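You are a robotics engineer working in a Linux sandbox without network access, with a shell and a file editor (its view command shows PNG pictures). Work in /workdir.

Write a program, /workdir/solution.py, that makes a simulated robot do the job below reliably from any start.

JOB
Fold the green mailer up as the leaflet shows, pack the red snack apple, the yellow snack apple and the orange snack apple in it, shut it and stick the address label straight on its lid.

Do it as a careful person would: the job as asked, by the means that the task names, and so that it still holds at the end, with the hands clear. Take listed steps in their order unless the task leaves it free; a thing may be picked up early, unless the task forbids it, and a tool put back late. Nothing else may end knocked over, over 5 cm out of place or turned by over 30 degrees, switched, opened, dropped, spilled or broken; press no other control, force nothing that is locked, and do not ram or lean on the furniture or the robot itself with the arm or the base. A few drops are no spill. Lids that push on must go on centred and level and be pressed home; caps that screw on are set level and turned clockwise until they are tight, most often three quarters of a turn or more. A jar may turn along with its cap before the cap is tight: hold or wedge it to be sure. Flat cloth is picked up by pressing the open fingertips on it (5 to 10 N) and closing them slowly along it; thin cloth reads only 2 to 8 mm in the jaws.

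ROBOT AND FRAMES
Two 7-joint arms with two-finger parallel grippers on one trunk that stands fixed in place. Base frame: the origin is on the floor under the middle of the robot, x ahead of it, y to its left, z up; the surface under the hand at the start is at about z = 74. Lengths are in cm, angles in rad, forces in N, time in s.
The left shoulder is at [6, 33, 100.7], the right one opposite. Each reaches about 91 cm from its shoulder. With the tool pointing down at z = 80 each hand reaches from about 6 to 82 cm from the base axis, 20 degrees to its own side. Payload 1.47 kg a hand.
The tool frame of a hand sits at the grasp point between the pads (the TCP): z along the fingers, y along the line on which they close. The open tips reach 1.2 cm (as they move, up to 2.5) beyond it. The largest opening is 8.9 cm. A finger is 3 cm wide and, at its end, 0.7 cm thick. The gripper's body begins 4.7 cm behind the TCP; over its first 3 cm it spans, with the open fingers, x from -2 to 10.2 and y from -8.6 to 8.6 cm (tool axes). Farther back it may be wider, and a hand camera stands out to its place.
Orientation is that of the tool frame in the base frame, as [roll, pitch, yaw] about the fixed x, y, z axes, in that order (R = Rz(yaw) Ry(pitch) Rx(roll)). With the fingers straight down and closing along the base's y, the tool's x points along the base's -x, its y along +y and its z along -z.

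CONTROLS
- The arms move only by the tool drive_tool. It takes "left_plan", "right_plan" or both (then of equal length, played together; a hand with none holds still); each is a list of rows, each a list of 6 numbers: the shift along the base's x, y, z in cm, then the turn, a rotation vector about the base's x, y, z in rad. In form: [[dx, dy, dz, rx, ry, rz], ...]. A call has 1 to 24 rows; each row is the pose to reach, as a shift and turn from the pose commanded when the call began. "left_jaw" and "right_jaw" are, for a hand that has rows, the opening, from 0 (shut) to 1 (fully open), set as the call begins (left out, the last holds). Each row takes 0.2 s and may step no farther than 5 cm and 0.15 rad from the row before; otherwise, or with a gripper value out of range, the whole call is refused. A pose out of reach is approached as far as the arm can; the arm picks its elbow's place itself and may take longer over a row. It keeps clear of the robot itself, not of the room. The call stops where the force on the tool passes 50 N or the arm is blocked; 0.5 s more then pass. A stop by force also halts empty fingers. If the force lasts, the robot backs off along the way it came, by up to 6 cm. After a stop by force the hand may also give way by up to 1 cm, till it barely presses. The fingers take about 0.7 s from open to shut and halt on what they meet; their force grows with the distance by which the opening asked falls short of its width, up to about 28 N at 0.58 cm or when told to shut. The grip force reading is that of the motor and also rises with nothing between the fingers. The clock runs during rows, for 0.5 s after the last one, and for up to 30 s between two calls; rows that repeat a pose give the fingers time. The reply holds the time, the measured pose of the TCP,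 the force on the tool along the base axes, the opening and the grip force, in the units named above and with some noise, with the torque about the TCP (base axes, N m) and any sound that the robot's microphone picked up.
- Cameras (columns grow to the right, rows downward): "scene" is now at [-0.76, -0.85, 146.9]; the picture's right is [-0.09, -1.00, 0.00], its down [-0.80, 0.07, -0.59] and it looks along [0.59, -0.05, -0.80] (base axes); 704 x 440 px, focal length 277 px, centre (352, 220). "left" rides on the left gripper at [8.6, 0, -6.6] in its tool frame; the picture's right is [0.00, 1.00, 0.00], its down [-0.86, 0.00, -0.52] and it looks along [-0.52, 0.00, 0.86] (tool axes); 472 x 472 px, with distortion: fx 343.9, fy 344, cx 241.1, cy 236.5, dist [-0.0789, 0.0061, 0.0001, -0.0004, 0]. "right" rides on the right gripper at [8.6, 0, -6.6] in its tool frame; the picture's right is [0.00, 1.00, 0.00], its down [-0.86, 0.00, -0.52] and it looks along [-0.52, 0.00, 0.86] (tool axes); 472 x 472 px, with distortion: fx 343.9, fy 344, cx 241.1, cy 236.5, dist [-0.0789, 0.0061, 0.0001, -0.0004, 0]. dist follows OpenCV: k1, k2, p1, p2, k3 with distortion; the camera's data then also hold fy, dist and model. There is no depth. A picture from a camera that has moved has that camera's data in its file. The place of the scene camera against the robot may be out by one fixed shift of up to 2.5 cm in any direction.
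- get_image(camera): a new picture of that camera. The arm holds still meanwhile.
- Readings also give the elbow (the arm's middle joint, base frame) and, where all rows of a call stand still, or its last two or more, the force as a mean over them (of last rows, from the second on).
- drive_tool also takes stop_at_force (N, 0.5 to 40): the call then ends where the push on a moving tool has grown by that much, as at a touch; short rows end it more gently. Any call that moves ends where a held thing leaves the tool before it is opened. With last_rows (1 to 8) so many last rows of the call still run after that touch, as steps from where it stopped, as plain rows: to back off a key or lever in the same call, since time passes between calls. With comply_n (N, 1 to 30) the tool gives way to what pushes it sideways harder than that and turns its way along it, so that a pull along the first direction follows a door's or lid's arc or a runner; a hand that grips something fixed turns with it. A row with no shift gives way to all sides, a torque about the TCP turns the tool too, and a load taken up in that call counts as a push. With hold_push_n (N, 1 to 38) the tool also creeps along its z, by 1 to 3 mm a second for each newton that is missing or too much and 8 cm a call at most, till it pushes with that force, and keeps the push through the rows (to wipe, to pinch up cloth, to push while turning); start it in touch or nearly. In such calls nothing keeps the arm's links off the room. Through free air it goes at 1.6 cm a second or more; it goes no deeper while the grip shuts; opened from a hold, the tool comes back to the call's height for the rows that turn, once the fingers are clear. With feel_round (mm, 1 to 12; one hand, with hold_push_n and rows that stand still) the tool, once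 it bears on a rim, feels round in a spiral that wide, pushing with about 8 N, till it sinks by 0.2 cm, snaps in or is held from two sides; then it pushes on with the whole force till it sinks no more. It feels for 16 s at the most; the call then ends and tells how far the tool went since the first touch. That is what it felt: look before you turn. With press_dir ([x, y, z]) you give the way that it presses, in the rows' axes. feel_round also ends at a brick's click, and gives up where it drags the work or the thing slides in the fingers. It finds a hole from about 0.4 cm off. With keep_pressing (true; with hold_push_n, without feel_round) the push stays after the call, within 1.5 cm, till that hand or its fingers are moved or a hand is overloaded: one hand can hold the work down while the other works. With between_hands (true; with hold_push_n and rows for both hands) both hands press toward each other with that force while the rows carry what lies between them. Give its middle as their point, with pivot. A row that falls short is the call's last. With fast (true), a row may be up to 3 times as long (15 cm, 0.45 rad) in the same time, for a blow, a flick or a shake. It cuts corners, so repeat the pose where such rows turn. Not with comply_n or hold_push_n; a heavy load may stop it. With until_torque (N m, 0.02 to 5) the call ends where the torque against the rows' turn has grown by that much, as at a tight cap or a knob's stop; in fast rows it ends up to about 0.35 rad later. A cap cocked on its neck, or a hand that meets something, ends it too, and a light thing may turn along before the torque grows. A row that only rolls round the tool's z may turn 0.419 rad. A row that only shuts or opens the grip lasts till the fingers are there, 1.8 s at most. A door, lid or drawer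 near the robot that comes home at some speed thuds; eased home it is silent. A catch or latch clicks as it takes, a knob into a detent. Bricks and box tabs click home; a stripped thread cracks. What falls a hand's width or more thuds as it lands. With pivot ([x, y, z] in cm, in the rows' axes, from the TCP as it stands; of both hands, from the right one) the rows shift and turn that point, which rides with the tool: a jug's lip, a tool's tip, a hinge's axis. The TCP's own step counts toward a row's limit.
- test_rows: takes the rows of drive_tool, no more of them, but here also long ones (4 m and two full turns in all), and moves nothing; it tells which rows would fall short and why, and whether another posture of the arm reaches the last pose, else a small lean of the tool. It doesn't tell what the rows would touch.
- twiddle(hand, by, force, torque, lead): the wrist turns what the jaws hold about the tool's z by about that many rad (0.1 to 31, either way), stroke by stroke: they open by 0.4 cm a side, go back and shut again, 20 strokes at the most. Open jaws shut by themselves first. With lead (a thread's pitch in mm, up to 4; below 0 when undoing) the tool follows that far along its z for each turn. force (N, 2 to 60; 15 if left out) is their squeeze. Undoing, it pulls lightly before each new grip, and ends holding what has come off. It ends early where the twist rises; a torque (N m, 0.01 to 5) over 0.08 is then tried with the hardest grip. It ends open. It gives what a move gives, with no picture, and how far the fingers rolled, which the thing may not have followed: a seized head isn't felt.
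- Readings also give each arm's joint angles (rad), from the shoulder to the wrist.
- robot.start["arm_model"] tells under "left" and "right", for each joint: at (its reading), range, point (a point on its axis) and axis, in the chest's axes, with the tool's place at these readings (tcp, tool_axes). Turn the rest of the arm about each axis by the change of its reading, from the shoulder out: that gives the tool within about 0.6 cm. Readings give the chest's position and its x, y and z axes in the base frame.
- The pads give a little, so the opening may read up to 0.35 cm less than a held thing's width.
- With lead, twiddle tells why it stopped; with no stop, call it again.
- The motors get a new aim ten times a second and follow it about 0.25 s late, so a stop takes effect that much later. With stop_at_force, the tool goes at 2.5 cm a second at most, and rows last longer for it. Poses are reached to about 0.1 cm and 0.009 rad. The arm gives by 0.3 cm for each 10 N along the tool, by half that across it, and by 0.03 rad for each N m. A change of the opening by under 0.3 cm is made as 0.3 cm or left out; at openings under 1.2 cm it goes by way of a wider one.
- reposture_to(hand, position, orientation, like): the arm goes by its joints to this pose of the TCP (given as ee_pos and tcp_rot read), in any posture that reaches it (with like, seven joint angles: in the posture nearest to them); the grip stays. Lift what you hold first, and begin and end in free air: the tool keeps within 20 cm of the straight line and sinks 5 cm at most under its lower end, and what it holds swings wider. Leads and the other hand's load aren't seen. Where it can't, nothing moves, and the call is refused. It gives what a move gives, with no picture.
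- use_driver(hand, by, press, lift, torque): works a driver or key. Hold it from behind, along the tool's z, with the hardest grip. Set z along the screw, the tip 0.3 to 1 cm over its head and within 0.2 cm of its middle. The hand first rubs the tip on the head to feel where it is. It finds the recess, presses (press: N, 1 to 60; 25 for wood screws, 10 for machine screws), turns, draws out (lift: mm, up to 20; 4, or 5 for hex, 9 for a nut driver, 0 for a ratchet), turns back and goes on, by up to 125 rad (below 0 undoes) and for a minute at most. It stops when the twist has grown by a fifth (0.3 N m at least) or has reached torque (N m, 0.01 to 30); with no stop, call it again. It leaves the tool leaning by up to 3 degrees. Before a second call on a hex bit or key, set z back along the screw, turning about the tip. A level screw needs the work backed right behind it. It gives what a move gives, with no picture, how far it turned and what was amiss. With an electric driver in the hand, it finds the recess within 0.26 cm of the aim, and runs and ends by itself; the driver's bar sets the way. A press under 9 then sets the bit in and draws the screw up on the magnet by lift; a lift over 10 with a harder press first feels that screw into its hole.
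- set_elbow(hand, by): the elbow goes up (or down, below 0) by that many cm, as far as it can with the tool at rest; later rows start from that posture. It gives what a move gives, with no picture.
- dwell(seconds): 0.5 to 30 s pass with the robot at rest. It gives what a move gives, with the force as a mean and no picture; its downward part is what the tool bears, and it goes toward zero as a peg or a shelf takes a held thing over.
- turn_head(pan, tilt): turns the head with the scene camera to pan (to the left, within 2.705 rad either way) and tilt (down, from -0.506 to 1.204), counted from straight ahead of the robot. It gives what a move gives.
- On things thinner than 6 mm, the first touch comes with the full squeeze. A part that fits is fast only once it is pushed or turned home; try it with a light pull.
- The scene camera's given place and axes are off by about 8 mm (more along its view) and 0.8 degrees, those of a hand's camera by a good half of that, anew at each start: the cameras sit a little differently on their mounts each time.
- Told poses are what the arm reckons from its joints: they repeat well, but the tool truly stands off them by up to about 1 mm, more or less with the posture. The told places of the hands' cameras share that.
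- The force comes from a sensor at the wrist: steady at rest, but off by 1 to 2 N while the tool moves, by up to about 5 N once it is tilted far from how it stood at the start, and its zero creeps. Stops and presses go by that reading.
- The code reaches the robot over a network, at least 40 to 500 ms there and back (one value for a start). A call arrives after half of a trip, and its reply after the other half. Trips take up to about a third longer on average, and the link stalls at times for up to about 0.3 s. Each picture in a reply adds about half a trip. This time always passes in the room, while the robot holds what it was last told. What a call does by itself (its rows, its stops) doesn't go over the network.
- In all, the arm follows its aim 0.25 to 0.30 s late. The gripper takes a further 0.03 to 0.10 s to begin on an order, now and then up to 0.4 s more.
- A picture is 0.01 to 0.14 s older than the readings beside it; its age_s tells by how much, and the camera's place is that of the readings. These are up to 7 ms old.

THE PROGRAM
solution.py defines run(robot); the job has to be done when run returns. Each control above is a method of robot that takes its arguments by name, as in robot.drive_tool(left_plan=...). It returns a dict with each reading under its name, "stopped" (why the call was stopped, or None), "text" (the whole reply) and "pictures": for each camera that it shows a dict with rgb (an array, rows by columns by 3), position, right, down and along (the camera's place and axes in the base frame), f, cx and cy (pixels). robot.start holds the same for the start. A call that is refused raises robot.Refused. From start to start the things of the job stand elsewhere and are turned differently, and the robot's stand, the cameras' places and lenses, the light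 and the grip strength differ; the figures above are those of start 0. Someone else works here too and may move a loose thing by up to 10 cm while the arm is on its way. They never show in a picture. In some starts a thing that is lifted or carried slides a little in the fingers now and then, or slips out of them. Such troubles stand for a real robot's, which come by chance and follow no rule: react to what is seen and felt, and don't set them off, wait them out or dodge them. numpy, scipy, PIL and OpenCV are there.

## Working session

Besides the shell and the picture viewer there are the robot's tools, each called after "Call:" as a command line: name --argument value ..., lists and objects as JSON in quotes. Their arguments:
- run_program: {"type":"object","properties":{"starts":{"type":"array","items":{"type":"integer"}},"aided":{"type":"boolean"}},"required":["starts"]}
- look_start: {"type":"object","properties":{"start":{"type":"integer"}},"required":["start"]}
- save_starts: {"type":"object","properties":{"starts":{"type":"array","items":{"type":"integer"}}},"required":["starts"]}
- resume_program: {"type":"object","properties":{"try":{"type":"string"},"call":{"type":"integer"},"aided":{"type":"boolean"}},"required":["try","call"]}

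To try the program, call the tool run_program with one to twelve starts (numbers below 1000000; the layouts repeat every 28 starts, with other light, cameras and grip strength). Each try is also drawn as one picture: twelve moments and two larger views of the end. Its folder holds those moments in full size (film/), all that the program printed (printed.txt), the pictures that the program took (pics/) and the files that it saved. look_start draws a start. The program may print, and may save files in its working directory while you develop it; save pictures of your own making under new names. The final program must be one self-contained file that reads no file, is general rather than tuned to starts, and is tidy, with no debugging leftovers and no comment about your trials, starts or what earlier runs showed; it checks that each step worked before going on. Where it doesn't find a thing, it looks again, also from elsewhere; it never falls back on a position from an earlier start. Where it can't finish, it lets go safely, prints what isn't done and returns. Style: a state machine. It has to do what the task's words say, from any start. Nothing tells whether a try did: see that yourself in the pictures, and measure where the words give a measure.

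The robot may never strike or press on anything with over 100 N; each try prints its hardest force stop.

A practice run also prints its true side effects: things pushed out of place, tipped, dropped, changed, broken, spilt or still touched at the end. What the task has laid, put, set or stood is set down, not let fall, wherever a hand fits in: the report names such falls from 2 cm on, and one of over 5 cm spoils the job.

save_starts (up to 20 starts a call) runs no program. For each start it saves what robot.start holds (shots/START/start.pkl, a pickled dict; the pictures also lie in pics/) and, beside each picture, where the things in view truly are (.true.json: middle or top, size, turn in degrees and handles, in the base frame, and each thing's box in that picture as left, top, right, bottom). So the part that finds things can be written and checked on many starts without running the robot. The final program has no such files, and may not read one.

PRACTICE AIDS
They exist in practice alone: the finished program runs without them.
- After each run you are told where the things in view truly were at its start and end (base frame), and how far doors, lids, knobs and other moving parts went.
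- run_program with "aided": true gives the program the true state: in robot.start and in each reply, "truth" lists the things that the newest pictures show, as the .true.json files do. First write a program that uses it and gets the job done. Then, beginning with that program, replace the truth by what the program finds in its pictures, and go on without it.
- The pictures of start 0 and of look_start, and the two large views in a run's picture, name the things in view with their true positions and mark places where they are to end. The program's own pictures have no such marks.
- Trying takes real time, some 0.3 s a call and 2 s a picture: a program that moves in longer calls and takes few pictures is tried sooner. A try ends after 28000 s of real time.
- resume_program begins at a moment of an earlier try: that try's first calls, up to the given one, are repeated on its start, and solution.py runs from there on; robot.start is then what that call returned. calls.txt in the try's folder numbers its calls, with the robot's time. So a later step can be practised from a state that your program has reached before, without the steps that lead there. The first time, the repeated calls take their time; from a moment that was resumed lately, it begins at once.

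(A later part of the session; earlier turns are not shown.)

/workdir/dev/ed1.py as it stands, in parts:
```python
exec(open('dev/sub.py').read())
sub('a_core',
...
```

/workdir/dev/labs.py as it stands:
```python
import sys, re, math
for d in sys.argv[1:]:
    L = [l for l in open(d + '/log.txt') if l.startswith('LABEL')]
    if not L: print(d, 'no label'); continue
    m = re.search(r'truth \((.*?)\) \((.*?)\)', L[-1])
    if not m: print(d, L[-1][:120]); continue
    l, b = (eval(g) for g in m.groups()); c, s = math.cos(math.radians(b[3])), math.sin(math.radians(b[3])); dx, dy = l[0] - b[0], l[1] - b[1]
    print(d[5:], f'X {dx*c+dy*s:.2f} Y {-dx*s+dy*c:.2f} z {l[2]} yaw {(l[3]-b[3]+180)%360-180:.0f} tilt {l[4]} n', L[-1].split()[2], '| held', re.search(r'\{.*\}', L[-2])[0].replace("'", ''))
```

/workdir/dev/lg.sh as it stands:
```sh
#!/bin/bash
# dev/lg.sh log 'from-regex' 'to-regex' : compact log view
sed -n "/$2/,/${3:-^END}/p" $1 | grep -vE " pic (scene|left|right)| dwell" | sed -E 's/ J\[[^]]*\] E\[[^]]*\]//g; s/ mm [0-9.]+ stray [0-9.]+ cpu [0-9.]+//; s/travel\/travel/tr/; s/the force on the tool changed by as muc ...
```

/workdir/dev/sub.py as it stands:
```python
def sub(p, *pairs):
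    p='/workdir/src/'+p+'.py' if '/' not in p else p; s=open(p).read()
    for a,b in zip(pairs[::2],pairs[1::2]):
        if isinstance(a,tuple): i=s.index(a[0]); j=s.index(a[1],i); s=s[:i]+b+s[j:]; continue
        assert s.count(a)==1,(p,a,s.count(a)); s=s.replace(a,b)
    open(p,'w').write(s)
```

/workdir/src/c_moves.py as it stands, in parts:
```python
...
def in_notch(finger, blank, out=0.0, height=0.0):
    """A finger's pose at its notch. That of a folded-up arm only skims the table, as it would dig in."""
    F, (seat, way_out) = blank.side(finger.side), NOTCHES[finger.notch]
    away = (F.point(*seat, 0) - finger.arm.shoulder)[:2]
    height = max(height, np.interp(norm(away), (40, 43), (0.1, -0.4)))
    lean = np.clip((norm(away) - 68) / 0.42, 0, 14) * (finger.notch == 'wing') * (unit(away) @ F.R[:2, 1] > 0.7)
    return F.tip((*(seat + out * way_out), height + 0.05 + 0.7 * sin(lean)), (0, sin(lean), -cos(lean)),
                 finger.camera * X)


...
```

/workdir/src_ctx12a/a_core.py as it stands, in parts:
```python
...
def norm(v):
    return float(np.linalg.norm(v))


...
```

Call:
resume_program --try "054_start74" --call 150 --aided false

```text
start 74: the program ran to its end; ended at 394 s after 43 calls; force stops 0; side effects: none; picture: runs/058_start74/film.png
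truly, at the start (base frame, cm): green mailer middle [70.0, -12.4, 74.1], turned 82.0 degrees; snack apple middle [37.7, -45.4, 76.5], turned 63.0 degrees; green mailer inside top [69.6, -12.4, 74.3], turned 82.0 degrees; snack apple middle [54.8, -51.9, 76.6], turned -42.0 degrees; snack apple middle [52.5, -40.2, 76.6], turned 176.0 degrees; address label middle [41.8, 11.5, 81.5], turned -102.0 degrees; label feeder middle [45.0, 10.8, 77.7], turned -102.0 degrees; green mailer right lid wing middle [53.3, 1.9, 74.1], turned to 0.0 degrees (shut 90.0, open 0.0); green mailer tuck flap middle [42.9, -8.5, 74.1], turned to -0.0 degrees (shut 90.0, open 0.0); green mailer lid middle [51.7, -9.8, 74.1], turned to -0.0 degrees (shut 90.0, open 0.0); green mailer right back ear middle [62.7, 1.4, 74.1], turned to 0.0 degrees (shut 90.0, open 0.0); green mailer back wall middle [60.8, -11.1, 74.1], turned to -0.0 degrees (shut 90.0, open 0.0); green mailer right outer wall middle [72.0, 1.2, 74.1], turned to -0.0 degrees (shut 90.0, open 0.0); green mailer right wall top middle [72.5, 5.0, 74.1], turned to 0.0 degrees (shut 90.0, open 0.0); green mailer left lid wing middle [50.0, -21.4, 74.1], turned to 0.0 degrees (shut 90.0, open 0.0); green mailer right inner wall middle [73.1, 8.7, 74.1], turned to 0.0 degrees (shut 90.0, open 0.0)
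truly, at the end (base frame, cm): green mailer middle [40.0, -21.8, 74.2], turned -90.0 degrees; snack apple middle [38.9, -57.4, 76.5], turned 47.0 degrees; green mailer inside top [40.4, -21.8, 74.3], turned -90.0 degrees; snack apple middle [55.0, -57.2, 76.6], turned -47.0 degrees; snack apple middle [47.1, -59.5, 76.6], turned 92.0 degrees; address label middle [41.8, 11.5, 81.5], turned -102.0 degrees; green mailer left back ear middle [49.3, -9.2, 74.2], turned to 0.0 degrees (shut 90.0, open 0.0); green mailer right back ear middle [49.1, -34.5, 74.2], turned to -0.0 degrees (shut 90.0, open 0.0); green mailer left lid wing middle [58.6, -10.1, 74.2], turned to 0.0 degrees (shut 90.0, open 0.0); green mailer right lid wing middle [58.5, -33.7, 74.2], turned to 0.0 degrees (shut 90.0, open 0.0); green mailer left outer wall middle [40.0, -8.0, 74.2], turned to 0.0 degrees (shut 90.0, open 0.0); green mailer right outer wall middle [39.9, -35.6, 74.2], turned to 0.0 degrees (shut 90.0, open 0.0); green mailer left wall top middle [40.1, -4.2, 74.2], turned to 0.0 degrees (shut 90.0, open 0.0); green mailer right wall top middle [39.9, -39.4, 74.2], turned to -0.0 degrees (shut 90.0, open 0.0); green mailer right inner wall middle [39.8, -43.1, 74.2], turned to 0.1 degrees (shut 90.0, open 0.0); green mailer left inner wall middle [40.1, -0.5, 74.2], turned to 0.0 degrees (shut 90.0, open 0.0)
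truly, parts that move: green mailer right lid wing turns from 90 (shut) to 0 (open) degrees: 0 at the start, -0.1 to 0 on the way, 0 at the end; green mailer tuck flap turns from 90 (shut) to 0 (open) degrees: -0 at the start, -0 to -0 on the way, 0 at the end; green mailer lid turns from 90 (shut) to 0 (open) degrees: -0 at the start, -0 to 0.1 on the way, 0 at the end; green mailer right back ear turns from 90 (shut) to 0 (open) degrees: 0 at the start, 0 to 0.1 on the way, -0 at the end; green mailer back wall turns from 90 (shut) to 0 (open) degrees: -0 at the start, -0.1 to -0 on the way, -0 at the end; green mailer right outer wall turns from 90 (shut) to 0 (open) degrees: -0 at the start, -0 to -0 on the way, 0 at the end; green mailer right wall top turns from 90 (shut) to 0 (open) degrees: 0 at the start, -0.4 to 0 on the way, -0 at the end; green mailer left lid wing turns from 90 (shut) to 0 (open) degrees: 0 at the start, 0 to 0.1 on the way, 0 at the end
slide: the blank did not follow the fingers
The mailer is folded, packed, shut and labelled.
```

```bash
cd /workdir; grep -v ' pic ' runs/058_start74/log.txt | cut -c1-230 | grep -v 'back_off\|stand_aside\|dwell' | head -40
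```

```text
== slide call 150 t=0 apples [[55.0, -57.5], [39.0, -57.5], [47.0, -59.5]]
  153 345s approach/poise_at_notches/travel L [-14.89  13.66   9.35] F[0 0 0] g0.0 J[ 0.7  0.9  0.   1.1 -0.   0.9 -1.6] E[ 25  15 115] R [14.85 13.63  9.05] F[0 0 0] g0.0 J[-0.9 -0.3  0.7  2.6  0.3  0.8  1.9] E[  6 -27 130]
SEE 156 (40.66,-18.75,226.2)  mm 0.074 stray 0.000 cpu 0.2 | 
  157 347s slide/steer_blank L [-14.8   13.65   2.26] F[0 1 0] g0.0 J[ 0.7  1.   0.   1.1 -0.   0.8 -1.6] E[ 26  15 112] R [14.89 13.65  2.02] F[0 0 0] g0.0 J[-1.  -0.   0.8  2.7  0.   0.5  2.1] E[ 11 -33 130]
  158 349s slide/steer_blank L [-14.81  13.68   0.46] F[0 0 0] g0.0 J[ 0.7  1.   0.   1.1 -0.   0.7 -1.6] E[ 27  14 112] R [14.86 13.69  0.19] F[0 0 0] g0.0 J[-1.   0.1  0.8  2.7 -0.1  0.4  2.3] E[ 12 -36 130]
  159 351s slide/steer_blank L [-12.96  13.2    0.03] F[-3  1  4] g0.0 J[ 0.8  1.   0.   1.2 -0.   0.7 -1.5] E[ 26  14 112] R [12.95 13.18  0.12] F[0 0 0] g0.0 J[-1.   0.1  0.8  2.7 -0.2  0.4  2.3] E[ 13 -36 130]
  160 356s slide/steer_blank L [-15.25   2.34   0.21] F[ 2 -3 10] g0.0 J[ 0.8  0.8 -0.1  1.5  0.1  0.9 -0.9] E[ 23  15 118] R [ 3.11 20.41  0.25] F[ 6 -2 18] g0.0 J[-0.8  0.5  0.8  2.2 -0.6  0.7  1.9] E[ 20 -43 125]
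  161 358s slide/steer_blank L [-17.22   1.32   0.21] F[1 0 2] g0.0 J[ 0.8  0.8 -0.1  1.5  0.1  0.8 -0.9] E[ 23  16 118] R [ 3.82 21.7   0.28] F[-1 -3  6] g0.0 J[-0.8  0.5  0.8  2.2 -0.6  0.7  1.9] E[ 20 -44 124]
  162 359s slide/steer_blank L [-17.35   1.31   9.08] F[0 0 0] g0.0 J[ 0.8  0.6 -0.1  1.5  0.1  1.  -0.9] E[ 21  18 121] R [ 4.07 21.85  9.02] F[ 0  0 -1] g0.0 J[-1.   0.3  1.   2.2 -0.3  0.8  1.7] E[ 16 -40 128]
SEE 165 (40.19,-20.83,262.7)  mm 0.061 stray 0.000 cpu 0.2 | 
TROUBLE slide the blank did not follow the fingers
SEE 172 (40.15,-20.76,262.5)  mm 0.030 stray 0.000 cpu 0.1 | 
  173 375s lookout/travel/travel R [18.08 -3.   16.93] F[0 0 0] g0.0 J[-1.1 -0.9  0.8  2.6  0.6  1.3  1. ] E[  0 -14 123]
SEE 175 (40.20,-20.90,262.6)  mm 0.213 stray 0.000 cpu 0.1 | 
== slide call 176 t=379 apples [[55.0, -57.5], [39.0, -57.5], [47.0, -59.5]]
  179 382s approach/poise_at_notches/travel L [-14.8   13.71   9.27] F[-1  1  1] g0.0 J[ 0.7  0.7 -0.1  1.4  0.   1.1 -1. ] E[ 23  18 120] R [14.8  13.68  8.99] F[0 1 0] g0.0 J[-1.   0.2  1.   2.2 -0.3  0.8  1.8] E[ 14 -39 129]
SEE 183 (40.22,-20.89,262.7)  mm 0.061 stray 0.000 cpu 0.2 | 
  184 386s slide/steer_blank L [-14.82  13.68   1.95] F[0 0 0] g0.0 J[ 0.7  0.8 -0.   1.4  0.   0.9 -1. ] E[ 25  17 117] R [14.82 13.6   2.04] F[0 0 0] g0.0 J[-0.9  0.4  0.8  2.3 -0.5  0.7  2. ] E[ 18 -43 126]
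  185 387s slide/steer_blank L [-14.79  13.69   0.17] F[0 0 0] g0.0 J[ 0.7  0.8 -0.   1.4  0.   0.9 -1. ] E[ 25  17 117] R [14.89 13.64  0.2 ] F[0 0 0] g0.0 J[-0.9  0.5  0.8  2.3 -0.6  0.6  2. ] E[ 19 -43 125]
  186 390s slide/steer_blank L [-13.1   13.36  -0.05] F[-4  2  6] g0.0 J[ 0.7  0.9 -0.   1.4  0.   0.9 -1. ] E[ 25  16 116] R [13.08 13.36  0.  ] F[4 1 6] g0.0 J[-0.8  0.5  0.8  2.3 -0.6  0.6  2. ] E[ 20 -43 125]
  187 391s slide/steer_blank L [-13.28  11.49  -0.04] F[0 3 4] g0.0 J[ 0.8  0.8 -0.1  1.5  0.1  0.9 -0.9] E[ 24  16 117] R [12.32 14.5  -0.01] F[ 4 -5  9] g0.0 J[-0.8  0.5  0.8  2.2 -0.6  0.7  2. ] E[ 20 -43 125]
  188 392s slide/steer_blank L [-15.31  11.62   0.11] F[0 0 0] g0.0 J[ 0.7  0.8 -0.1  1.5  0.1  0.8 -0.9] E[ 24  17 118] R [14.13 15.33  0.16] F[ 0  0 -1] g0.0 J[-0.9  0.5  0.8  2.2 -0.6  0.7  1.9] E[ 20 -44 124]
  189 394s slide/steer_blank L [-15.35  11.63   9.03] F[0 0 0] g0.0 J[ 0.8  0.6 -0.1  1.5  0.1  1.  -0.9] E[ 22  18 121] R [14.14 15.31  9.07] F[0 0 0] g0.0 J[-1.   0.3  1.   2.2 -0.4  0.8  1.7] E[ 16 -41 128]
SEE 192 (39.97,-21.78,269.9)  mm 0.080 stray 0.000 cpu 0.2 | 
== back wall call 192 t=394 apples [[55.0, -57.5], [39.0, -57.5], [47.0, -59.5]]
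END 193 393.5
```

```bash
cd /workdir; grep -n -A7 "^def in_notch" src_ctx11b/c_moves.py; python3 - <<'EOF'
exec(open('dev/sub.py').read())
sub('c_moves', '''    """A finger's pose at its notch. That of a folded-up arm only skims the table, as it would dig in."""
''', '''    """A finger's pose at its notch. An arm at full stretch leans it."""
''', "    height = max(height, np.interp(norm(away), (40, 43), (0.1, -0.4)))\n", "")
EOF
grep -n -A7 "^def in_notch" src/c_moves.py; cat src/b_sight.py
```

```text
38:def in_notch(finger, blank, out=0.0, height=0.0):
39-    F, (seat, way_out) = blank.side(finger.side), NOTCHES[finger.notch]
40-    away = (F.point(*seat, 0) - finger.arm.shoulder)[:2]
41-    lean = np.clip((norm(away) - 68) / 0.42, 0, 14) * (finger.notch == 'wing') * (unit(away) @ F.R[:2, 1] > 0.7)
42-    return F.tip((*(seat + out * way_out), height + 0.05 + 0.7 * sin(lean)), (0, sin(lean), -cos(lean)),
43-                 finger.camera * X)
44-
45-
38:def in_notch(finger, blank, out=0.0, height=0.0):
39-    """A finger's pose at its notch. An arm at full stretch leans it."""
40-    F, (seat, way_out) = blank.side(finger.side), NOTCHES[finger.notch]
41-    away = (F.point(*seat, 0) - finger.arm.shoulder)[:2]
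42-    lean = np.clip((norm(away) - 68) / 0.42, 0, 14) * (finger.notch == 'wing') * (unit(away) @ F.R[:2, 1] > 0.7)
43-    return F.tip((*(seat + out * way_out), height + 0.05 + 0.7 * sin(lean)), (0, sin(lean), -cos(lean)),
44-                 finger.camera * X)
45-


# ---------------------------------------------------------------- seeing

class View:
    """One picture with its camera, and the kinds of colour in it."""

    def __init__(self, camera, picture):
        self.camera = camera
        self.position = np.array(picture['position'], float)
        self.axes = np.column_stack([picture[key] for key in ('right', 'down', 'along')])
        self.focal = vec(picture['f'], picture.get('fy', picture['f']))
        self.centre = vec(picture['cx'], picture['cy']) - 0.5
        self.dist = np.array(picture.get('dist', np.zeros(5)), float)
        rgb = cv2.GaussianBlur(np.asarray(picture['rgb'], np.float32), (0, 0), 0.7) + 4
        self.shape = rgb.shape[:2]
        lowest = rgb.min(axis=2)
        grey = lowest > 0.72 * rgb.max(axis=2)
        white = np.median(rgb[grey & (lowest >= np.percentile(lowest[grey], 60))], axis=0)
        red, green, blue = np.moveaxis(rgb / white, 2, 0)
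        low, high = np.minimum(np.minimum(red, green), blue), np.maximum(np.maximum(red, green), blue)
        self.level, self.hue = red, green / red
        self.colours = {
            'card': (green > 1.22 * red) & (blue > 0.58 * green) & (blue < 1.03 * green) & (green > 0.09),
            'pale': (low > 0.45) & (low > 0.76 * high),
            'dark': (high < 0.55) & (green < 1.22 * red) & (blue > 0.9 * green) & (red < 1.25 * green),
            'fruit': (red > 1.55 * blue) & (red > 1.1 * green) & (red > 0.3)}

    def card(self):
        """Where the card shows, without specks and without the leaflet's small drawings of it."""
        _, labels, stats, _ = cv2.connectedComponentsWithStats(self.colours['card'].astype(np.uint8))
        return self.colours['card'] & (stats[:, 4] > 300)[labels]

    def place(self, mounts):
        """The camera's place and axes, corrected for how it sits on its mount."""
        error = np.array([mounts[self.camera, i] for i in range(6)])
        return self.position + self.axes @ error[:3], self.axes @ spin(error[3:])

    def project(self, points, mounts):
        position, R = self.place(mounts)
        local = (points - position) @ R
        flat = local[..., :2] / np.maximum(local[..., 2:], 0.5)
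        r = np.minimum((flat ** 2).sum(axis=-1, keepdims=True), 2.0)
        k1, k2, _, _, k3 = self.dist
        return self.centre + self.focal * flat * (1 + r * (k1 + r * (k2 + r * k3)))

    def rays(self, pixels, mounts):
        position, R = self.place(mounts)
        flat = cv2.undistortPoints(((pixels - self.centre) / self.focal).reshape(-1, 1, 2), np.eye(3),
                                   self.dist * vec(1, 1, 0, 0, 1)).reshape(-1, 2)
        rays = np.c_[flat, np.ones(len(flat))] @ R.T
        return position, rays / np.linalg.norm(rays, axis=1, keepdims=True)

    def chart(self, colour, points, mounts):
        """Whether each of a grid of points shows that colour."""
        return sample(self.colours[colour], self.project(points, mounts)) > 0.5


def sample(image, pixels):
    pixels = np.clip(pixels, -9, 9999).astype(np.float32)
    return cv2.remap(image.astype(np.float32), pixels[..., 0], pixels[..., 1], cv2.INTER_LINEAR)


def grid(xs, ys, z):
    x, y = np.meshgrid(xs, ys, indexing='ij')
    return np.stack([x, y, np.full(x.shape, float(z))], axis=-1)


def mirrored(half):
    return half + [(-x, y) for x, y in half[::-1]]


def rectangle(x0, x1, y0, y1):
    return [(x0, y0), (x1, y0), (x1, y1), (x0, y1)]


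class Sheet:
    """Flat panels joined by hinges. A state gives its x, y and yaw and each hinge's angle."""

    def __init__(self, panels, height, thickness, colour):
        self.panels, self.height, self.thickness, self.colour = panels, height, thickness, colour
        self.corners, self.rims = [], []
        for _, _, _, outline in panels.values():
            corners = np.c_[outline, np.zeros(len(outline))]
            rims = []
            for start, end in zip(corners, np.roll(corners, -1, axis=0)):
                count = max(1, round(norm(end - start) / 0.8))
                rims += [(start + (end - start) * (i + 0.5) / count, unit(end - start)) for i in range(count)]
            self.corners.append(corners)
            self.rims.append(np.array(rims))

    def frames(self, state):
        root = state.get('root', ORIGIN)
        frames = {None: (root.R @ rot(UP, state['yaw']), root.p + root.R @ vec(state['x'], state['y'], self.height))}
        for name, (parent, hinge, outward, _) in self.panels.items():
            R, shift = frames[parent]
            turn, hinge = rot(np.cross(outward, UP), state.get(name, 0)), vec(*hinge, 0)
            frames[name] = R @ turn, shift + R @ (hinge - turn @ hinge)
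        return [frames[name] for name in self.panels]

    def rim(self, state):
        """Points along the panels' edges on both faces, and the edges' directions."""
        frames = self.frames(state)
        points = np.concatenate([rims[:, 0] @ R.T + shift + self.thickness / 2 * vec(-1, 1)[:, None, None] * R[:, 2]
                                 for (R, shift), rims in zip(frames, self.rims)], axis=1)
        return points, np.concatenate([rims[:, 1] @ R.T for (R, _), rims in zip(frames, self.rims)])

    def surface(self, state):
        """Points on the panels' edges and in their middles."""
        return np.concatenate([np.r_[rims[::2, 0], corners.mean(axis=0, keepdims=True)] @ R.T + shift
                               for (R, shift), rims, corners in zip(self.frames(state), self.rims, self.corners)])

    def silhouette(self, state, view):
        mask = np.zeros(view.shape, np.uint8)
        for (R, shift), corners in zip(self.frames(state), self.corners):
            slab = corners @ R.T + shift + self.thickness / 2 * vec(-1, 1)[:, None, None] * R[:, 2]
            pixels = np.clip(view.project(slab.reshape(-1, 3), state), -2000, 2000)
            cv2.fillConvexPoly(mask, cv2.convexHull((pixels * 8).round().astype(np.int32)), 1, shift=3)
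        return mask > 0

    def edges(self, state, view, background, reach):
        """Looks across the silhouette for the sheet's edge. Gives which rim points were met and where."""
        faces, directions = self.rim(state)
        pixels = view.project(faces, state)
        along = view.project(faces[0] + 0.1 * directions, state) - pixels[0]
        across = along[:, ::-1] * vec(1, -1) / (np.linalg.norm(along, axis=1, keepdims=True) + 1e-9)
        normals, index = np.r_[across, -across], np.tile(np.arange(len(across)), 2)
        face = (((pixels[1] - pixels[0])[index] * normals).sum(axis=1) > 0).astype(int)
        start = pixels[face, index]
        covered = sample(self.silhouette(state, view), start[:, None] + normals[:, None] * vec(-2, 2, 4, 6)[:, None])
        keep = (covered[:, 0] > 0.5) & (covered[:, 1:].max(axis=1) < 0.3)
        if not keep.any():
            return np.zeros(0, int), np.zeros(0, int), np.zeros((0, 2)), np.zeros((0, 2))
        face, index, start, normals = face[keep], index[keep], start[keep], normals[keep]
        offsets = np.arange(-reach - 3, reach + 3.1, 0.5)
        lines = start[:, None] + normals[:, None] * offsets[:, None]
        level = sample(view.level, lines)
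        valid = (sample(view.colours[self.colour], lines)[:, :-12] > 0.6) & (
            sample(view.colours[background], lines)[:, 12:] > 0.6)
        slope = np.abs(level[:, 7:-5] - level[:, 5:-7])
        best = (slope * valid / (1 + (offsets[6:-6] / (1.5 * reach)) ** 2)).argmax(axis=1)
        rows, near = np.arange(len(best))[:, None], np.clip(best[:, None] + np.arange(-2, 3), 0, slope.shape[1] - 1)
        weights = slope[rows, near] ** 3 + 1e-12
        found = start + normals * ((offsets[6:-6][near] * weights).sum(axis=1) / weights.sum(axis=1))[:, None]
        met = (valid & (slope > 0.04))[rows[:, 0], best]
        return face[met], index[met], found[met], normals[met]

    def fit(self, state, spreads, views, background='pale', reaches=(14, 8, 4, 3)):
        """Adjusts the values named in spreads to the pictures. Also tells how many rim points agree."""
        names, scale = list(spreads), np.array(list(spreads.values()), float)
        first, change = np.array([state[name] for name in names], float), np.zeros(len(names))

        def adjusted(change):
            return {**state, **dict(zip(names, first + change * scale))}

        def misses(change):
            trial = adjusted(change)
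            faces = self.rim(trial)[0]
            return np.concatenate([((view.project(faces[face, index], trial) - found) * normals).sum(axis=1)
                                   for view, (face, index, found, normals) in zip(views, edges)])

        for reach in reaches:
            edges = [self.edges(adjusted(change), view, background, reach) for view in views]
            miss = misses(change)
            slopes = np.column_stack([misses(change + 0.01 * step) - miss for step in np.eye(len(names))]) / 0.01
            step = np.zeros(len(names))
            for width in np.geomspace(reach, reach / 4, 6):
                weights = 0.3 / (1 + ((miss + slopes @ step) / width) ** 2) ** 2
                step = -np.linalg.solve(slopes.T * weights @ slopes + np.eye(len(names)),
                                        slopes.T * weights @ miss + change)
            change = change + step
        return adjusted(change), int((np.abs(misses(change)) < 1.5).sum())


def mailer_panels():
    """The die-cut blank (X along the box, Y toward its lid): parent, hinge point, way outward, outline."""
    panels = {
        'base': (None, (0, 0), X, rectangle(-10.33, 10.33, -5.9, 5.9)),
        'front': ('base', (0, -5.9), -Y, rectangle(-10, 10, -12.8, -5.9)),
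        'back': ('base', (0, 5.9), Y, rectangle(-10, 10, 5.9, 12.78)),
        'lid': ('back', (0, 12.78), Y, rectangle(-9.2, 9.2, 12.78, 24.27)),
        'tuck': ('lid', (0, 24.27), Y, mirrored([(8.7, 24.27), (8.7, 28.6), (8.4, 29.6), (7.7, 30.3), (6.7, 30.6)]))}
    ear = [(10, 6.1), (15.35, 6.5), (15.35, 11), (13, 12.33), (10, 12.55)]
    wing = [(9.2, 13.05), (11.1, 13.65), (13.2, 15.4), (15.1, 17.9), (15.1, 21.45), (9.2, 23.55)]
    for side in (1, -1):
        for name, parent, hinge, outline in (
                ('outer', 'base', 10.33, rectangle(10.33, 17.23, -5.95, 5.95)),
                ('top', ('outer', side), 17.23, rectangle(17.23, 17.91, -5.95, 5.95)),
                ('inner', ('top', side), 17.91, [(17.91, -5.6), (24.55, -5.25), (24.55, 5.25), (17.91, 5.6)]),
                ('front ear', 'front', 10, [(x, -y) for x, y in ear]),
                ('back ear', 'back', 10, ear),
                ('wing', 'lid', 9.2, wing)):
            panels[name, side] = (parent, (side * hinge, 0), side * X, [(side * x, y) for x, y in outline])
    return panels


MAILER = Sheet(mailer_panels(), TABLE + 0.15, 0.3, 'card')
FEEDER_TOP = 7.5
LABEL = Sheet({'held': (None, (0, 0), X, rectangle(-5, -1.67, -5, -1.67)),
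               'droop': ('held', (0, -1.67), Y, rectangle(-5, -1.67, -1.67, 5)),
               'sag': ('droop', (-1.67, 0), X, rectangle(-1.67, 1.67, -5, 5)),
               'curl': ('sag', (1.67, 0), X, rectangle(1.67, 5, -5, 5))}, TABLE + FEEDER_TOP, 0.02, 'pale')
FEEDER = Sheet({'block': (None, (0, 0), X, rectangle(-6, 6, -2, 8.3))}, TABLE + 3.7, 7.4, 'dark')
APPLE = 2.65


def place_of(state):
    return {key: state[key] for key in ('x', 'y', 'yaw')}


def frame_of(state):
    return Frame(state['x'], state['y'], state['yaw'])


def placed(state, frame):
    return {**state, 'x': frame.x, 'y': frame.y, 'yaw': frame.yaw}


def grown(mask, cells):
    disc = cv2.getStructuringElement(cv2.MORPH_ELLIPSE, (2 * cells + 1, 2 * cells + 1))
    return cv2.dilate(mask.astype(np.uint8), disc) > 0


def largest_patch(mask):
    _, labels, stats, _ = cv2.connectedComponentsWithStats(mask.astype(np.uint8))
    return labels == 1 + stats[1:, 4].argmax() if len(stats) > 1 else mask


def best_match(picture, pattern_at):
    """Slides and turns a pattern over a chart. Gives the score, the cell and the angle of the best place."""
    best = (-np.inf, None, None)
    for yaw in range(-180, 180, 4):
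        scores = cv2.filter2D(picture.astype(np.float32), -1, pattern_at(yaw), borderType=cv2.BORDER_CONSTANT)
        if scores.max() > best[0]:
            best = (scores.max(), np.unravel_index(scores.argmax(), scores.shape), yaw)
    return best


def stamp(outlines, yaw, half, cell):
    """Outlines turned by yaw and drawn about the middle of a small chart."""
    size = round(half / cell)
    chart = np.zeros((2 * size + 1, 2 * size + 1), np.uint8)
    for outline in outlines:
        cells = np.array(outline)[:, :2] @ rot(UP, yaw)[:2, :2].T / cell + size
        cv2.fillPoly(chart, [(cells[:, ::-1] * 8).round().astype(np.int32)], 1, shift=3)
    return chart.astype(np.float32)


def spot_blank(view, mounts):
    """The rough place of the flat blank anywhere on the table, or None."""
    points = grid(np.arange(10, 110), np.arange(-70, 60), TABLE)
    chart = view.chart('card', points, mounts) - 0.5 * view.chart('pale', points, mounts)
    score, cell, yaw = best_match(chart, lambda yaw: stamp(MAILER.corners, yaw, 33, 1))
    return {'x': points[cell][0], 'y': points[cell][1], 'yaw': yaw} if score > 500 else None


def spot_label(view, mounts):
    """The rough place of the label on its dark feeder, or None."""
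    points = grid(np.arange(22, 95, 0.5), np.arange(-25, 70, 0.5), TABLE + FEEDER_TOP)
    dark, pale = view.chart('dark', points, mounts), view.chart('pale', points, mounts)

    def pattern(yaw):
        paper = stamp([rectangle(-4.6, 4.6, -5, 4.6)], yaw, 12, 0.5)
        block = stamp([rectangle(-5.8, 5.8, -1.5, 8)], yaw, 12, 0.5) * (
            1 - stamp([rectangle(-4.9, 4.9, -5, 5)], yaw, 12, 0.5))
        return block / block.sum() - paper / paper.sum()

    score, cell, yaw = best_match(dark.astype(float) - pale, pattern)
    trials = [LABEL.fit({**mounts, 'x': points[cell][0], 'y': points[cell][1], 'yaw': (yaw + turn) % 360 - 180},
                        {'x': 1, 'y': 1, 'yaw': 6}, [view], 'dark', (6, 4, 3))[0] for turn in (0, 90, 180, 270)]

    def likeness(state):
        block = FEEDER.silhouette(state, view) & ~LABEL.silhouette(state, view)
        return view.colours['dark'][block].sum() - view.colours['pale'][block].sum()

    return place_of(max(trials, key=likeness)) if score > 0.9 else None


def feeder_has_left(view, state, arms):
    """Whether the feeder's place shows no feeder, as far as no arm hides it."""
    block = np.uint8(~grown(~FEEDER.silhouette(state, view) | LABEL.silhouette(state, view), 1))
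    for point in np.concatenate([arm.links for arm in arms]):
        depth = (point - view.position) @ view.axes[:, 2]
        if depth > 10:
            cv2.circle(block, view.project(point, state).astype(int).tolist(), int(12 * view.focal[0] / depth), 0, -1)
    return block.sum() > 150 and view.colours['pale'][block > 0].mean() > 0.3


def spot_apples(view, mounts):
    """The middles of the apples that stand on the table, from their round outlines."""
    mask = cv2.morphologyEx(view.colours['fruit'].astype(np.uint8), cv2.MORPH_OPEN, np.ones((3, 3), np.uint8))
    height, apples = TABLE + APPLE, []

    def misses(middle, eye, rim):
        return np.linalg.norm(np.cross(rim, vec(*middle, height) - eye), axis=1) - APPLE

    for contour in cv2.findContours(mask, cv2.RETR_EXTERNAL, cv2.CHAIN_APPROX_NONE)[0]:
        blob = cv2.drawContours(np.zeros_like(mask), [contour], 0, 1, -1)
        depth = cv2.distanceTransform(np.pad(blob, 1), cv2.DIST_L2, 5)[1:-1, 1:-1]
        eye, rim = view.rays(contour[:, 0].astype(float), mounts)
        while depth.max() > 4:
            row, column = np.unravel_index(depth.argmax(), depth.shape)
            ray = view.rays(vec(column, row), mounts)[1][0]
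            distance = (height - eye[2]) / min(ray[2], -0.05)
            radius = APPLE * view.focal[0] / distance
            if not 0.65 * radius < depth.max() < 1.5 * radius:
                break
            cv2.circle(depth, (int(column), int(row)), round(1.25 * radius), 0, -1)
            middle = (eye + distance * ray)[:2]
            fit = least_squares(misses, middle, loss='cauchy', f_scale=0.25,
                                args=(eye, rim[misses(middle, eye, rim) < 1.5]))
            if (np.abs(fit.fun) < 0.45).sum() > 2.2 * radius and all(norm(fit.x - other) > 3 for other in apples):
                apples.append(fit.x)
    return apples


def yellowness(view, mounts, apple):
    """Low for the red apple, middling for the orange one and high for the yellow one."""
    pixels = view.project(grid(*np.linspace(apple - 1.5, apple + 1.5, 7).T, TABLE + APPLE), mounts)
    return np.median(sample(view.hue, pixels))


class Room:
    """What stays where it is: the table's edges, the wall on its right, the leaflet and the label feeder."""

    CELL, BLUR, WALL_GAP = 0.25, 1.5, 7
    POINTS = grid(np.arange(15, 115, CELL), np.arange(-95, 95, CELL), TABLE)

    def __init__(self, view, state, feeder, apples):
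        self.feeder = frame_of(feeder)
        xs, ys = self.POINTS[:, 0, 0], self.POINTS[0, :, 1]
        pixels = view.project(self.POINTS, state)
        level = cv2.GaussianBlur(view.level, (0, 0), 0.8)
        plain = view.colours['pale'] & (np.hypot(*np.gradient(level)) < 0.02 * level)
        covered = sample(grown(MAILER.silhouette(state, view) | FEEDER.silhouette({**state, **feeder}, view), 5),
                         pixels) > 0.5
        for apple in apples:
            covered |= np.linalg.norm(self.POINTS[..., :2] - apple, axis=-1) < 7
        plain = sample(plain, pixels) > 0.5
        top = largest_patch(grown(~grown(~(plain | covered), 4), 4))
        bare = grown(top & plain, 6) & view.chart('pale', self.POINTS, state)
        columns = np.flatnonzero((top & plain).sum(axis=0) > 60)
        front = xs[bare[:, columns].argmax(axis=0)]
        if len(columns) < 200:
            raise Trouble('the table top is not in sight')
        self.line = vec(0, np.percentile(front, 35))
        for width in (3, 1.5, 0.7):
            near = np.abs(front - self.edge(ys[columns])) < width
            self.line = np.polyfit(ys[columns][near], front[near], 1)
        depth = self.POINTS[..., 0] - self.edge(self.POINTS[..., 1])
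        self.right = float(np.median(ys[bare[(xs > self.edge(0) + 12) & (xs < self.edge(0) + 36)].argmax(axis=1)]))
        clutter = ~top & (depth > 25) & (depth < 64) & (ys > self.right + 3) & (ys < ys[columns[-1]] - 10)
        leaflet = np.zeros(top.shape, np.uint8)
        cells = cv2.findNonZero(largest_patch(grown(~grown(~clutter, 8), 8)).astype(np.uint8))
        if cells is not None:
            cv2.fillConvexPoly(leaflet, cv2.convexHull(cells), 1)
        leaflet = np.maximum.accumulate(leaflet)
        outside, inside = (cv2.distanceTransform(mask, cv2.DIST_L2, 5) for mask in (1 - leaflet, leaflet))
        self.to_leaflet = self.CELL * (outside - inside) + self.BLUR

    def edge(self, y):
        """The x of the table's front edge."""
        return np.polyval(self.line, y)

    def on_table(self, place):
        return 0 < place[0] - self.edge(place[1]) < 70 and 0 < place[1] - self.right < 127

    def clearance(self, points):
        """How near the points come to the feeder, the wall or the leaflet, which leans back."""
        beyond = np.abs(self.feeder.local(points) - vec(0, 3.15, 0)) - vec(6, 5.15, FEEDER_TOP)
        height = points[:, 2:] - TABLE
        cells = ((points[:, :2] - height * vec(0.35, 0) - self.POINTS[0, 0, :2]) / self.CELL).astype(int)
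        cells = np.clip(cells, 0, np.array(self.to_leaflet.shape) - 1)
        return min(np.linalg.norm(np.maximum(beyond, 0), axis=1).min(), self.to_leaflet[tuple(cells.T)].min(),
                   points[:, 1].min() - self.right + self.WALL_GAP)


class Eyes:
    """The cameras, and what they have shown of the mailer."""

    CAMERAS = {'scene': 1.0, 'left': 0.6, 'right': 0.6}

    def __init__(self, bot):
        self.bot, self.views, self.shapes, self.loose = bot, [], [], []
        self.state = dict.fromkeys([*MAILER.panels, *itertools.product(self.CAMERAS, range(6))], 0.0)

    @property
    def box(self):
        return frame_of(self.state)

    def view(self, camera):
        return View(camera, self.bot.ask('get_image', camera=camera)['pictures'][camera])

    def calibrate(self, views):
        """Finds the flat blank and the errors of the cameras' mounts together."""
        spreads = {'x': 3, 'y': 3, 'yaw': 5}
        for camera, scale in self.CAMERAS.items():
            spreads.update({(camera, i): scale * spread for i, spread in enumerate((0.6, 0.6, 1.2) + 3 * (0.014,))})
        state, count = MAILER.fit(self.state, spreads, views, reaches=(30, 20, 14, 8, 4, 3, 3))
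        if min(MAILER.fit(state, {'x': 0.01}, [view], reaches=(3,))[1] for view in views) < 35:
            raise Trouble('the pictures of the blank do not agree')
        self.state = state

    def stray(self, state):
        """The share of the card near the mailer in the scene picture that lies outside its outline."""
        distance = cv2.distanceTransform(np.uint8(~MAILER.silhouette(state, self.views[0])), cv2.DIST_L2, 3)
        near = distance[self.views[0].card & (distance < 50)]
        return (near > 3).sum() / max(len(near), 1)

    def foresee(self, *shapes, loose=()):
        """Notes the shapes that the next piece of work may leave, the intended one first."""
        now = {hinge: self.state[hinge] for hinge in MAILER.panels}
        self.shapes, self.loose = [{**now, **shape} for shape in (*shapes, {})], list(loose)

    def track(self, arms, loose=()):
        """Looks with the head and these arms. Finds the mailer's place, the likeliest shape and the loose hinges."""
        self.views = [self.view(camera) for camera in ('scene', *(arm.name for arm in arms))]
        shapes, loose = self.shapes or [{}], list(dict.fromkeys([*self.loose, *loose]))
        spreads = {'x': 1.5, 'y': 1.5, 'yaw': 4, **dict.fromkeys(loose, 6)}

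        def fitted(state):
            state = MAILER.fit(state, spreads, self.views, reaches=(14, 8))[0]
            for hinge in loose:
                trials = {turn: {**state, hinge: state[hinge] + turn} for turn in range(-18, 19, 3)}
                state = trials[min(trials, key=lambda turn: self.mismatch(trials[turn]) + 0.0006 * abs(turn))]
            return MAILER.fit(state, spreads, self.views, reaches=(8, 4, 3))

        def likeliest(state):
            fits = [fitted({**state, **shape}) for shape in shapes]
            return min(fits, key=lambda fit: self.mismatch(fit[0]) - 0.004 * (fit is fits[0]))

        state, count = likeliest(self.state)
        if count < 50 or self.stray(state) > 0.04:
            trials = [MAILER.fit({**state, 'x': self.box.x + dx, 'y': self.box.y + dy, 'yaw': self.box.yaw + turn},
                                 {'x': 5, 'y': 5, 'yaw': 12}, self.views[:1], reaches=(20, 14, 8))[0]
                      for dx, dy, turn in itertools.product((-7, 0, 7), (-7, 0, 7), (-20, 0, 20))]
            state, count = likeliest(min([state, *trials], key=self.mismatch))
        if count < 50 or self.stray(state) > 0.15:
            raise Trouble('the mailer does not look as expected')
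        self.state = state
        if arms:
            self.shapes, self.loose = [], []
        return self.box

    def mismatch(self, state):
        """How many pixels of the last pictures speak against a state, as a share of the mailer's own."""
        total = 0
        for view in self.views:
            drawn = MAILER.silhouette(state, view)
            total += ((drawn & view.colours['pale']).sum() + (view.card & ~drawn).sum()) / max(view.card.sum(), 2000)
        return total
```

```bash
cd /workdir; W=200 dev/lg.sh runs/053_start28/log.txt '== peel' 'END' | grep -v ' pic ' | cut -c1-210 | head -90; python3 dev/labs.py runs/053* runs/051*
```

```text
== peel call 479 t=827 apples []
 480 830s stand_aside/tr L [-42.47 -20.38 38.49] F[0 0 -1] g0.0
 482 834s stand_aside/tr R [31.63 -4.75 38.62] F[0 1 0] g0.0
 484 839s peel/tr L [-31.56 -0.94 23.25] F[1 0 0] g8.88
LABEL 485 59 {'x': 57.5, 'y': 27.68, 'yaw': -112.52} truth (57.5, 27.6, 81.5, -112.0, 0) (48.3, -8.0, 74.1, -102.0, 0)
 486 845s poise_at_label/tr L [-42.29 -8. 16.81] F[0 0 0] g4.35
LABEL 488 52 {'x': 57.36, 'y': 27.13, 'yaw': -113.01} truth (57.5, 27.6, 81.5, -112.0, 0) (48.3, -8.0, 74.1, -102.0, 0)
 489 846s peel/peel_label L [-40.82 -4.57 10. ] F[0 0 0] g4.35
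 490 848s peel/peel_label L [-40.3 -1.6 8.82] F[0 0 0] g4.35
 491 849s peel/peel_label/grip L [-40.21 -1.54 8.84] F[1 1 2] g0.05
 492 851s peel/peel_label/<genexpr> L [-38.58 -0.9 11.29] F[0 0 0] g0.05
 493 853s peel/peel_label L [-37.35 -2.95 21.8 ] F[1 0 0] g0.05
== stick call 493 t=853 apples []
 494 857s lookout/tr R [17.96 -2.95 16.99] F[0 1 0] g0.0
SEE 496 (48.20,-7.85,-101.8) err [0.13 0.13 0.1 ] -0.2 tilt 0 | front=92/89 back=90/91 lid=91/91 tuck=88 Router=90/90 Rtop=85/84 Rinner=95/95 RfrontE=92 RbackE=95 Rwing=95/95 Louter=90/90 Ltop=85/87 L
 497 859s hover_label/tr L [-1.35 -4.54 21.15] F[1 0 0] g0.05
 498 860s stick/hover_label L [-1.35 -4.51 15.17] F[1 0 0] g0.05
 501 863s hanging_label/tr R [3.1 6.23 26.83] F[0 1 0] g0.0
 503 866s hanging_label/tr R [7.91 0.35 26.81] F[0 1 0] g0.0
LABEL 504 70 {'x': 0.1, 'y': 0.03, 'yaw': 0.38, 'droop': -22.54, 'sag': -10.76, 'curl': -2.99} truth (47.2, -8.9, 87.0, -103.0, 33) (48.3, -8.0, 74.1, -102.0, 0)
SEE 506 (48.18,-7.82,-102.0) | front=92/89 back=90/91 lid=91/91 tuck=88/88 Router=90/90 Rtop=85/84 Rinner=95/95 RfrontE=92 RbackE=95 Rwing=95/95 Louter=90/90 Ltop=85/87 Linner=95/93 LfrontE=92 LbackE=
 507 868s stick/lay_label L [-0.45 -2.81 13.45] F[1 0 0] g0.05
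 508 873s stick/lay_label L [-0.91 -3.6 9.11] F[1 0 0] g0.05
 509 874s lay_label/tr R [5.11 3.52 12.21] F[0 1 0] g0.0
 510 876s stick/lay_label/dab R [5.1 3.54 7.93] F[0 1 0] g0.0
 511 877s stick/lay_label/dab R [5.07 3.54 7.14] F[0 1 1] g0.0 STOP stopped in row 6 (right hand): 
 512 878s stick/lay_label/dab R [5.08 3.53 8.01] F[0 1 0] g0.0
 513 879s stick/lay_label/dab R [2.13 3.42 7.86] F[0 1 0] g0.0
 514 881s stick/lay_label/dab R [2.08 3.43 7.13] F[0 0 1] g0.0 STOP stopped in row 6 (right hand): 
 515 882s stick/lay_label/dab R [2.11 3.49 8.03] F[0 0 0] g0.0
 516 883s stick/lay_label/dab R [5.14 0.57 7.89] F[0 0 0] g0.0
 517 885s stick/lay_label/dab R [5.12 0.48 7.01] F[0 0 1] g0.0 STOP stopped in row 6 (right hand): 
 518 886s stick/lay_label/dab R [5.23 0.58 7.9 ] F[0 1 0] g0.0
 519 886s stick/lay_label R [3.79 1.46 8.38] F[0 1 0] g0.0
 520 887s stick/lay_label/press R [3.78 1.5 7.88] F[0 1 0] g0.0
 521 888s stick/lay_label/press R [3.8 1.49 7.26] F[0 0 2] g0.0
 522 889s lay_label/press/bear R [3.79 1.49 7.25] F[1 -1 5] g0.0
 523 890s stick/lay_label/grip L [-0.86 -3.58 9.09] F[1 0 0] g1.6 r [3.79 1.5 7.25] F[1 -1 5] g0.0
 524 892s stick/lay_label L [-2.78 -6.06 10.27] F[1 0 0] g1.6 r [3.69 1.47 7.26] F[-1 0 4] g0.0
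 525 894s stick/lay_label L [-12.74 -9.08 22.27] F[1 0 0] g1.6 r [3.7 1.47 7.26] F[0 0 5] g0.0
 526 896s stick/lay_label R [9.8 1.46 15.99] F[0 0 0] g0.0
== smooth call 526 t=896 apples []
 527 899s stand_aside/tr L [-42.36 -20.42 38.51] F[1 0 -1] g1.6
 528 900s lookout/tr R [18.06 -2.92 16.97] F[0 0 0] g0.0
SEE 530 (48.20,-7.69,-102.1) | front=92/89 back=90/91 lid=91/92 tuck=88/88 Router=90/90 Rtop=85/84 Rinner=95/95 RfrontE=92 RbackE=95 Rwing=95/95 Louter=90/90 Ltop=85/87 Linner=95/93 LfrontE=92 LbackE=
 531 902s smooth_label/tr R [5.15 3.55 9.64] F[0 1 0] g0.0
 532 902s smooth/smooth_label/dab R [5.15 3.5 7.87] F[1 0 0] g0.0
 533 904s smooth/smooth_label/dab R [5.09 3.5 7.13] F[0 0 1] g0.0 STOP stopped in row 5 (right hand): 
 534 905s smooth/smooth_label/dab R [5.11 3.53 8.03] F[0 1 0] g0.0
 535 906s smooth/smooth_label/dab R [1.85 3.48 7.89] F[1 1 0] g0.0
 536 907s smooth/smooth_label/dab R [1.84 3.49 7.14] F[0 0 1] g0.0 STOP stopped in row 5 (right hand): 
 537 908s smooth/smooth_label/dab R [1.83 3.46 8.02] F[0 1 0] g0.0
 538 909s smooth/smooth_label/dab R [-1.51 3.46 7.84] F[0 1 0] g0.0
 539 911s smooth/smooth_label/dab R [-1.52 3.43 7.14] F[1 0 1] g0.0 STOP stopped in row 5 (right hand): 
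 540 912s smooth/smooth_label/dab R [-1.47 3.4 7.99] F[0 0 0] g0.0
 541 913s smooth/smooth_label/dab R [-1.47 0.16 7.91] F[0 0 0] g0.0
 542 914s smooth/smooth_label/dab R [-1.53 0.14 7. ] F[1 0 0] g0.0 STOP stopped in row 6 (right hand): 
 543 915s smooth/smooth_label/dab R [-1.51 0.09 7.87] F[0 0 0] g0.0
 544 916s smooth/smooth_label/dab R [1.8 0.19 7.88] F[0 0 0] g0.0
 545 918s smooth/smooth_label/dab R [1.81 0.19 7.01] F[1 0 0] g0.0 STOP stopped in row 6 (right hand): 
 546 919s smooth/smooth_label/dab R [1.84 0.14 7.89] F[0 0 0] g0.0
 547 920s smooth/smooth_label/dab R [5.09 0.09 7.87] F[0 0 0] g0.0
 548 922s smooth/smooth_label/dab R [5.14 0.11 7.01] F[0 0 0] g0.0 STOP stopped in row 6 (right hand): 
 549 922s smooth/smooth_label/dab R [5.16 0.1 7.87] F[0 0 0] g0.0
 550 923s smooth/smooth_label/dab R [5.08 -3.14 7.84] F[0 0 0] g0.0
 551 925s smooth/smooth_label/dab R [5.07 -3.13 6.87] F[1 0 0] g0.0 STOP stopped in row 6 (right hand): 
 552 926s smooth/smooth_label/dab R [5.11 -3.19 7.79] F[0 0 0] g0.0
 553 927s smooth/smooth_label/dab R [1.78 -3.18 7.86] F[1 0 0] g0.0
 554 929s smooth/smooth_label/dab R [1.79 -3.15 6.87] F[0 0 0] g0.0 STOP stopped in row 6 (right hand): 
 555 930s smooth/smooth_label/dab R [1.86 -3.21 7.76] F[0 0 0] g0.0
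 556 930s smooth/smooth_label/dab R [-1.46 -3.23 7.85] F[0 1 0] g0.0
 557 932s smooth/smooth_label/dab R [-1.46 -3.19 6.87] F[0 0 1] g0.0 STOP stopped in row 7 (right hand): 
 558 933s smooth/smooth_label/dab R [-1.46 -3.18 7.79] F[0 0 0] g0.0
 559 935s smooth/smooth_label R [8.52 -3.23 21.72] F[0 0 0] g0.0
 560 936s look_inside/tr R [3.01 -4.45 17.01] F[1 1 0] g0.0
SEE 562 (48.23,-7.62,-102.3) err [0.16 0.11 0.1 ] 0.3 tilt 0 | front=92/89 back=90/91 lid=91/92 tuck=88/88 Router=90/90 Rtop=85/84 Rinner=95/95 RfrontE=92/90 RbackE=95 Rwing=95/95 Louter=90/90 Ltop=85
LABEL 562 80 {'x': 47.55, 'y': -9.04, 'yaw': -97.84} truth (47.5, -9.2, 81.0, -98.0, 2) (48.3, -7.8, 74.1, -102.0, 0)
 563 940s stand_aside/tr R [32.04 -4.53 38.52] F[0 0 0] g0.0
END 564 939.7
053_start28 X 1.54 Y -0.49 z 81.0 yaw 4 tilt 2 n 80 | held {x: 0.1, y: 0.03, yaw: 0.38, droop: -22.54, sag: -10.76, curl: -2.99}
053_start29 X 2.00 Y 0.30 z 81.0 yaw -1 tilt 2 n 80 | held {x: 0.11, y: 0.02, yaw: -0.0, droop: -22.34, sag: -9.97, curl: -2.7}
053_start31 X 1.61 Y 0.08 z 81.0 yaw 0 tilt 2 n 80 | held {x: 0.15, y: 0.28, yaw: -1.56, droop: -21.9, sag: -10.64, curl: -2.97}
runs/053_start37 no label
053_start38 X 1.65 Y -0.09 z 81.0 yaw 2 tilt 2 n 79 | held {x: -0.03, y: -0.2, yaw: -0.01, droop: -21.32, sag: -10.73, curl: -2.9}
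053_start40 X 1.82 Y 0.08 z 81.0 yaw 0 tilt 2 n 73 | held {x: -0.0, y: -0.18, yaw: 0.16, droop: -21.98, sag: -9.21, curl: -2.68}
053_start42 X 1.72 Y 0.09 z 81.0 yaw 0 tilt 2 n 76 | held {x: 0.14, y: 0.0, yaw: 0.25, droop: -23.42, sag: -10.14, curl: -2.75}
runs/053_start43 no label
runs/053_start47 no label
053_start51 X 1.82 Y 0.14 z 81.0 yaw 0 tilt 2 n 55 | held {x: -0.02, y: 0.13, yaw: -0.04, droop: -23.03, sag: -9.74, curl: -2.74}
053_start55 X 1.92 Y 0.14 z 81.0 yaw 0 tilt 2 n 78 | held {x: 0.15, y: -0.2, yaw: 0.19, droop: -22.86, sag: -8.87, curl: -2.62}
runs/053_start74 no label
051_start32 X 1.73 Y 0.03 z 81.0 yaw 1 tilt 2 n 78 | held {x: 0.06, y: -0.14, yaw: -0.05, droop: -22.59, sag: -10.75, curl: -3.03}
051_start33 X 1.73 Y 0.06 z 81.0 yaw 1 tilt 2 n 70 | held {x: 0.02, y: -0.1, yaw: -0.08, droop: -23.52, sag: -10.13, curl: -2.8}
051_start39 X 1.84 Y -0.02 z 81.0 yaw 1 tilt 2 n 79 | held {x: -0.06, y: -0.1, yaw: 0.23, droop: -22.77, sag: -9.77, curl: -2.76}
051_start41 X 1.53 Y -0.03 z 81.0 yaw -1 tilt 2 n 65 | held {x: -0.07, y: 0.12, yaw: 0.5, droop: -22.4, sag: -10.36, curl: -2.88}
051_start44 X 1.79 Y 0.21 z 81.0 yaw 0 tilt 2 n 78 | held {x: 0.03, y: -0.11, yaw: 0.1, droop: -22.08, sag: -11.66, curl: -3.03}
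051_start45 X 1.81 Y 0.15 z 81.0 yaw 0 tilt 2 n 76 | held {x: -0.0, y: -0.04, yaw: -0.07, droop: -22.0, sag: -9.82, curl: -2.93}
051_start46 X 1.90 Y 0.17 z 81.0 yaw 0 tilt 2 n 81 | held {x: -0.22, y: 0.03, yaw: 0.02, droop: -21.75, sag: -8.99, curl: -2.86}
051_start48 X 1.69 Y 0.20 z 81.0 yaw 1 tilt 2 n 79 | held {x: -0.04, y: -0.08, yaw: 0.16, droop: -21.68, sag: -11.42, curl: -3.08}
051_start49 X 1.79 Y 0.25 z 81.0 yaw 1 tilt 2 n 82 | held {x: 0.04, y: 0.02, yaw: -0.22, droop: -21.95, sag: -9.7, curl: -2.66}
051_start50 X 1.82 Y 0.08 z 81.0 yaw 0 tilt 2 n 80 | held {x: 0.07, y: -0.07, yaw: -0.03, droop: -22.73, sag: -10.16, curl: -2.87}
051_start53 X 1.84 Y -0.05 z 81.0 yaw 0 tilt 2 n 80 | held {x: 0.09, y: -0.12, yaw: 0.43, droop: -23.3, sag: -10.69, curl: -2.83}
051_start54 X 1.81 Y 0.15 z 81.0 yaw 0 tilt 2 n 80 | held {x: -0.02, y: 0.12, yaw: -0.07, droop: -21.82, sag: -9.81, curl: -2.85}
```

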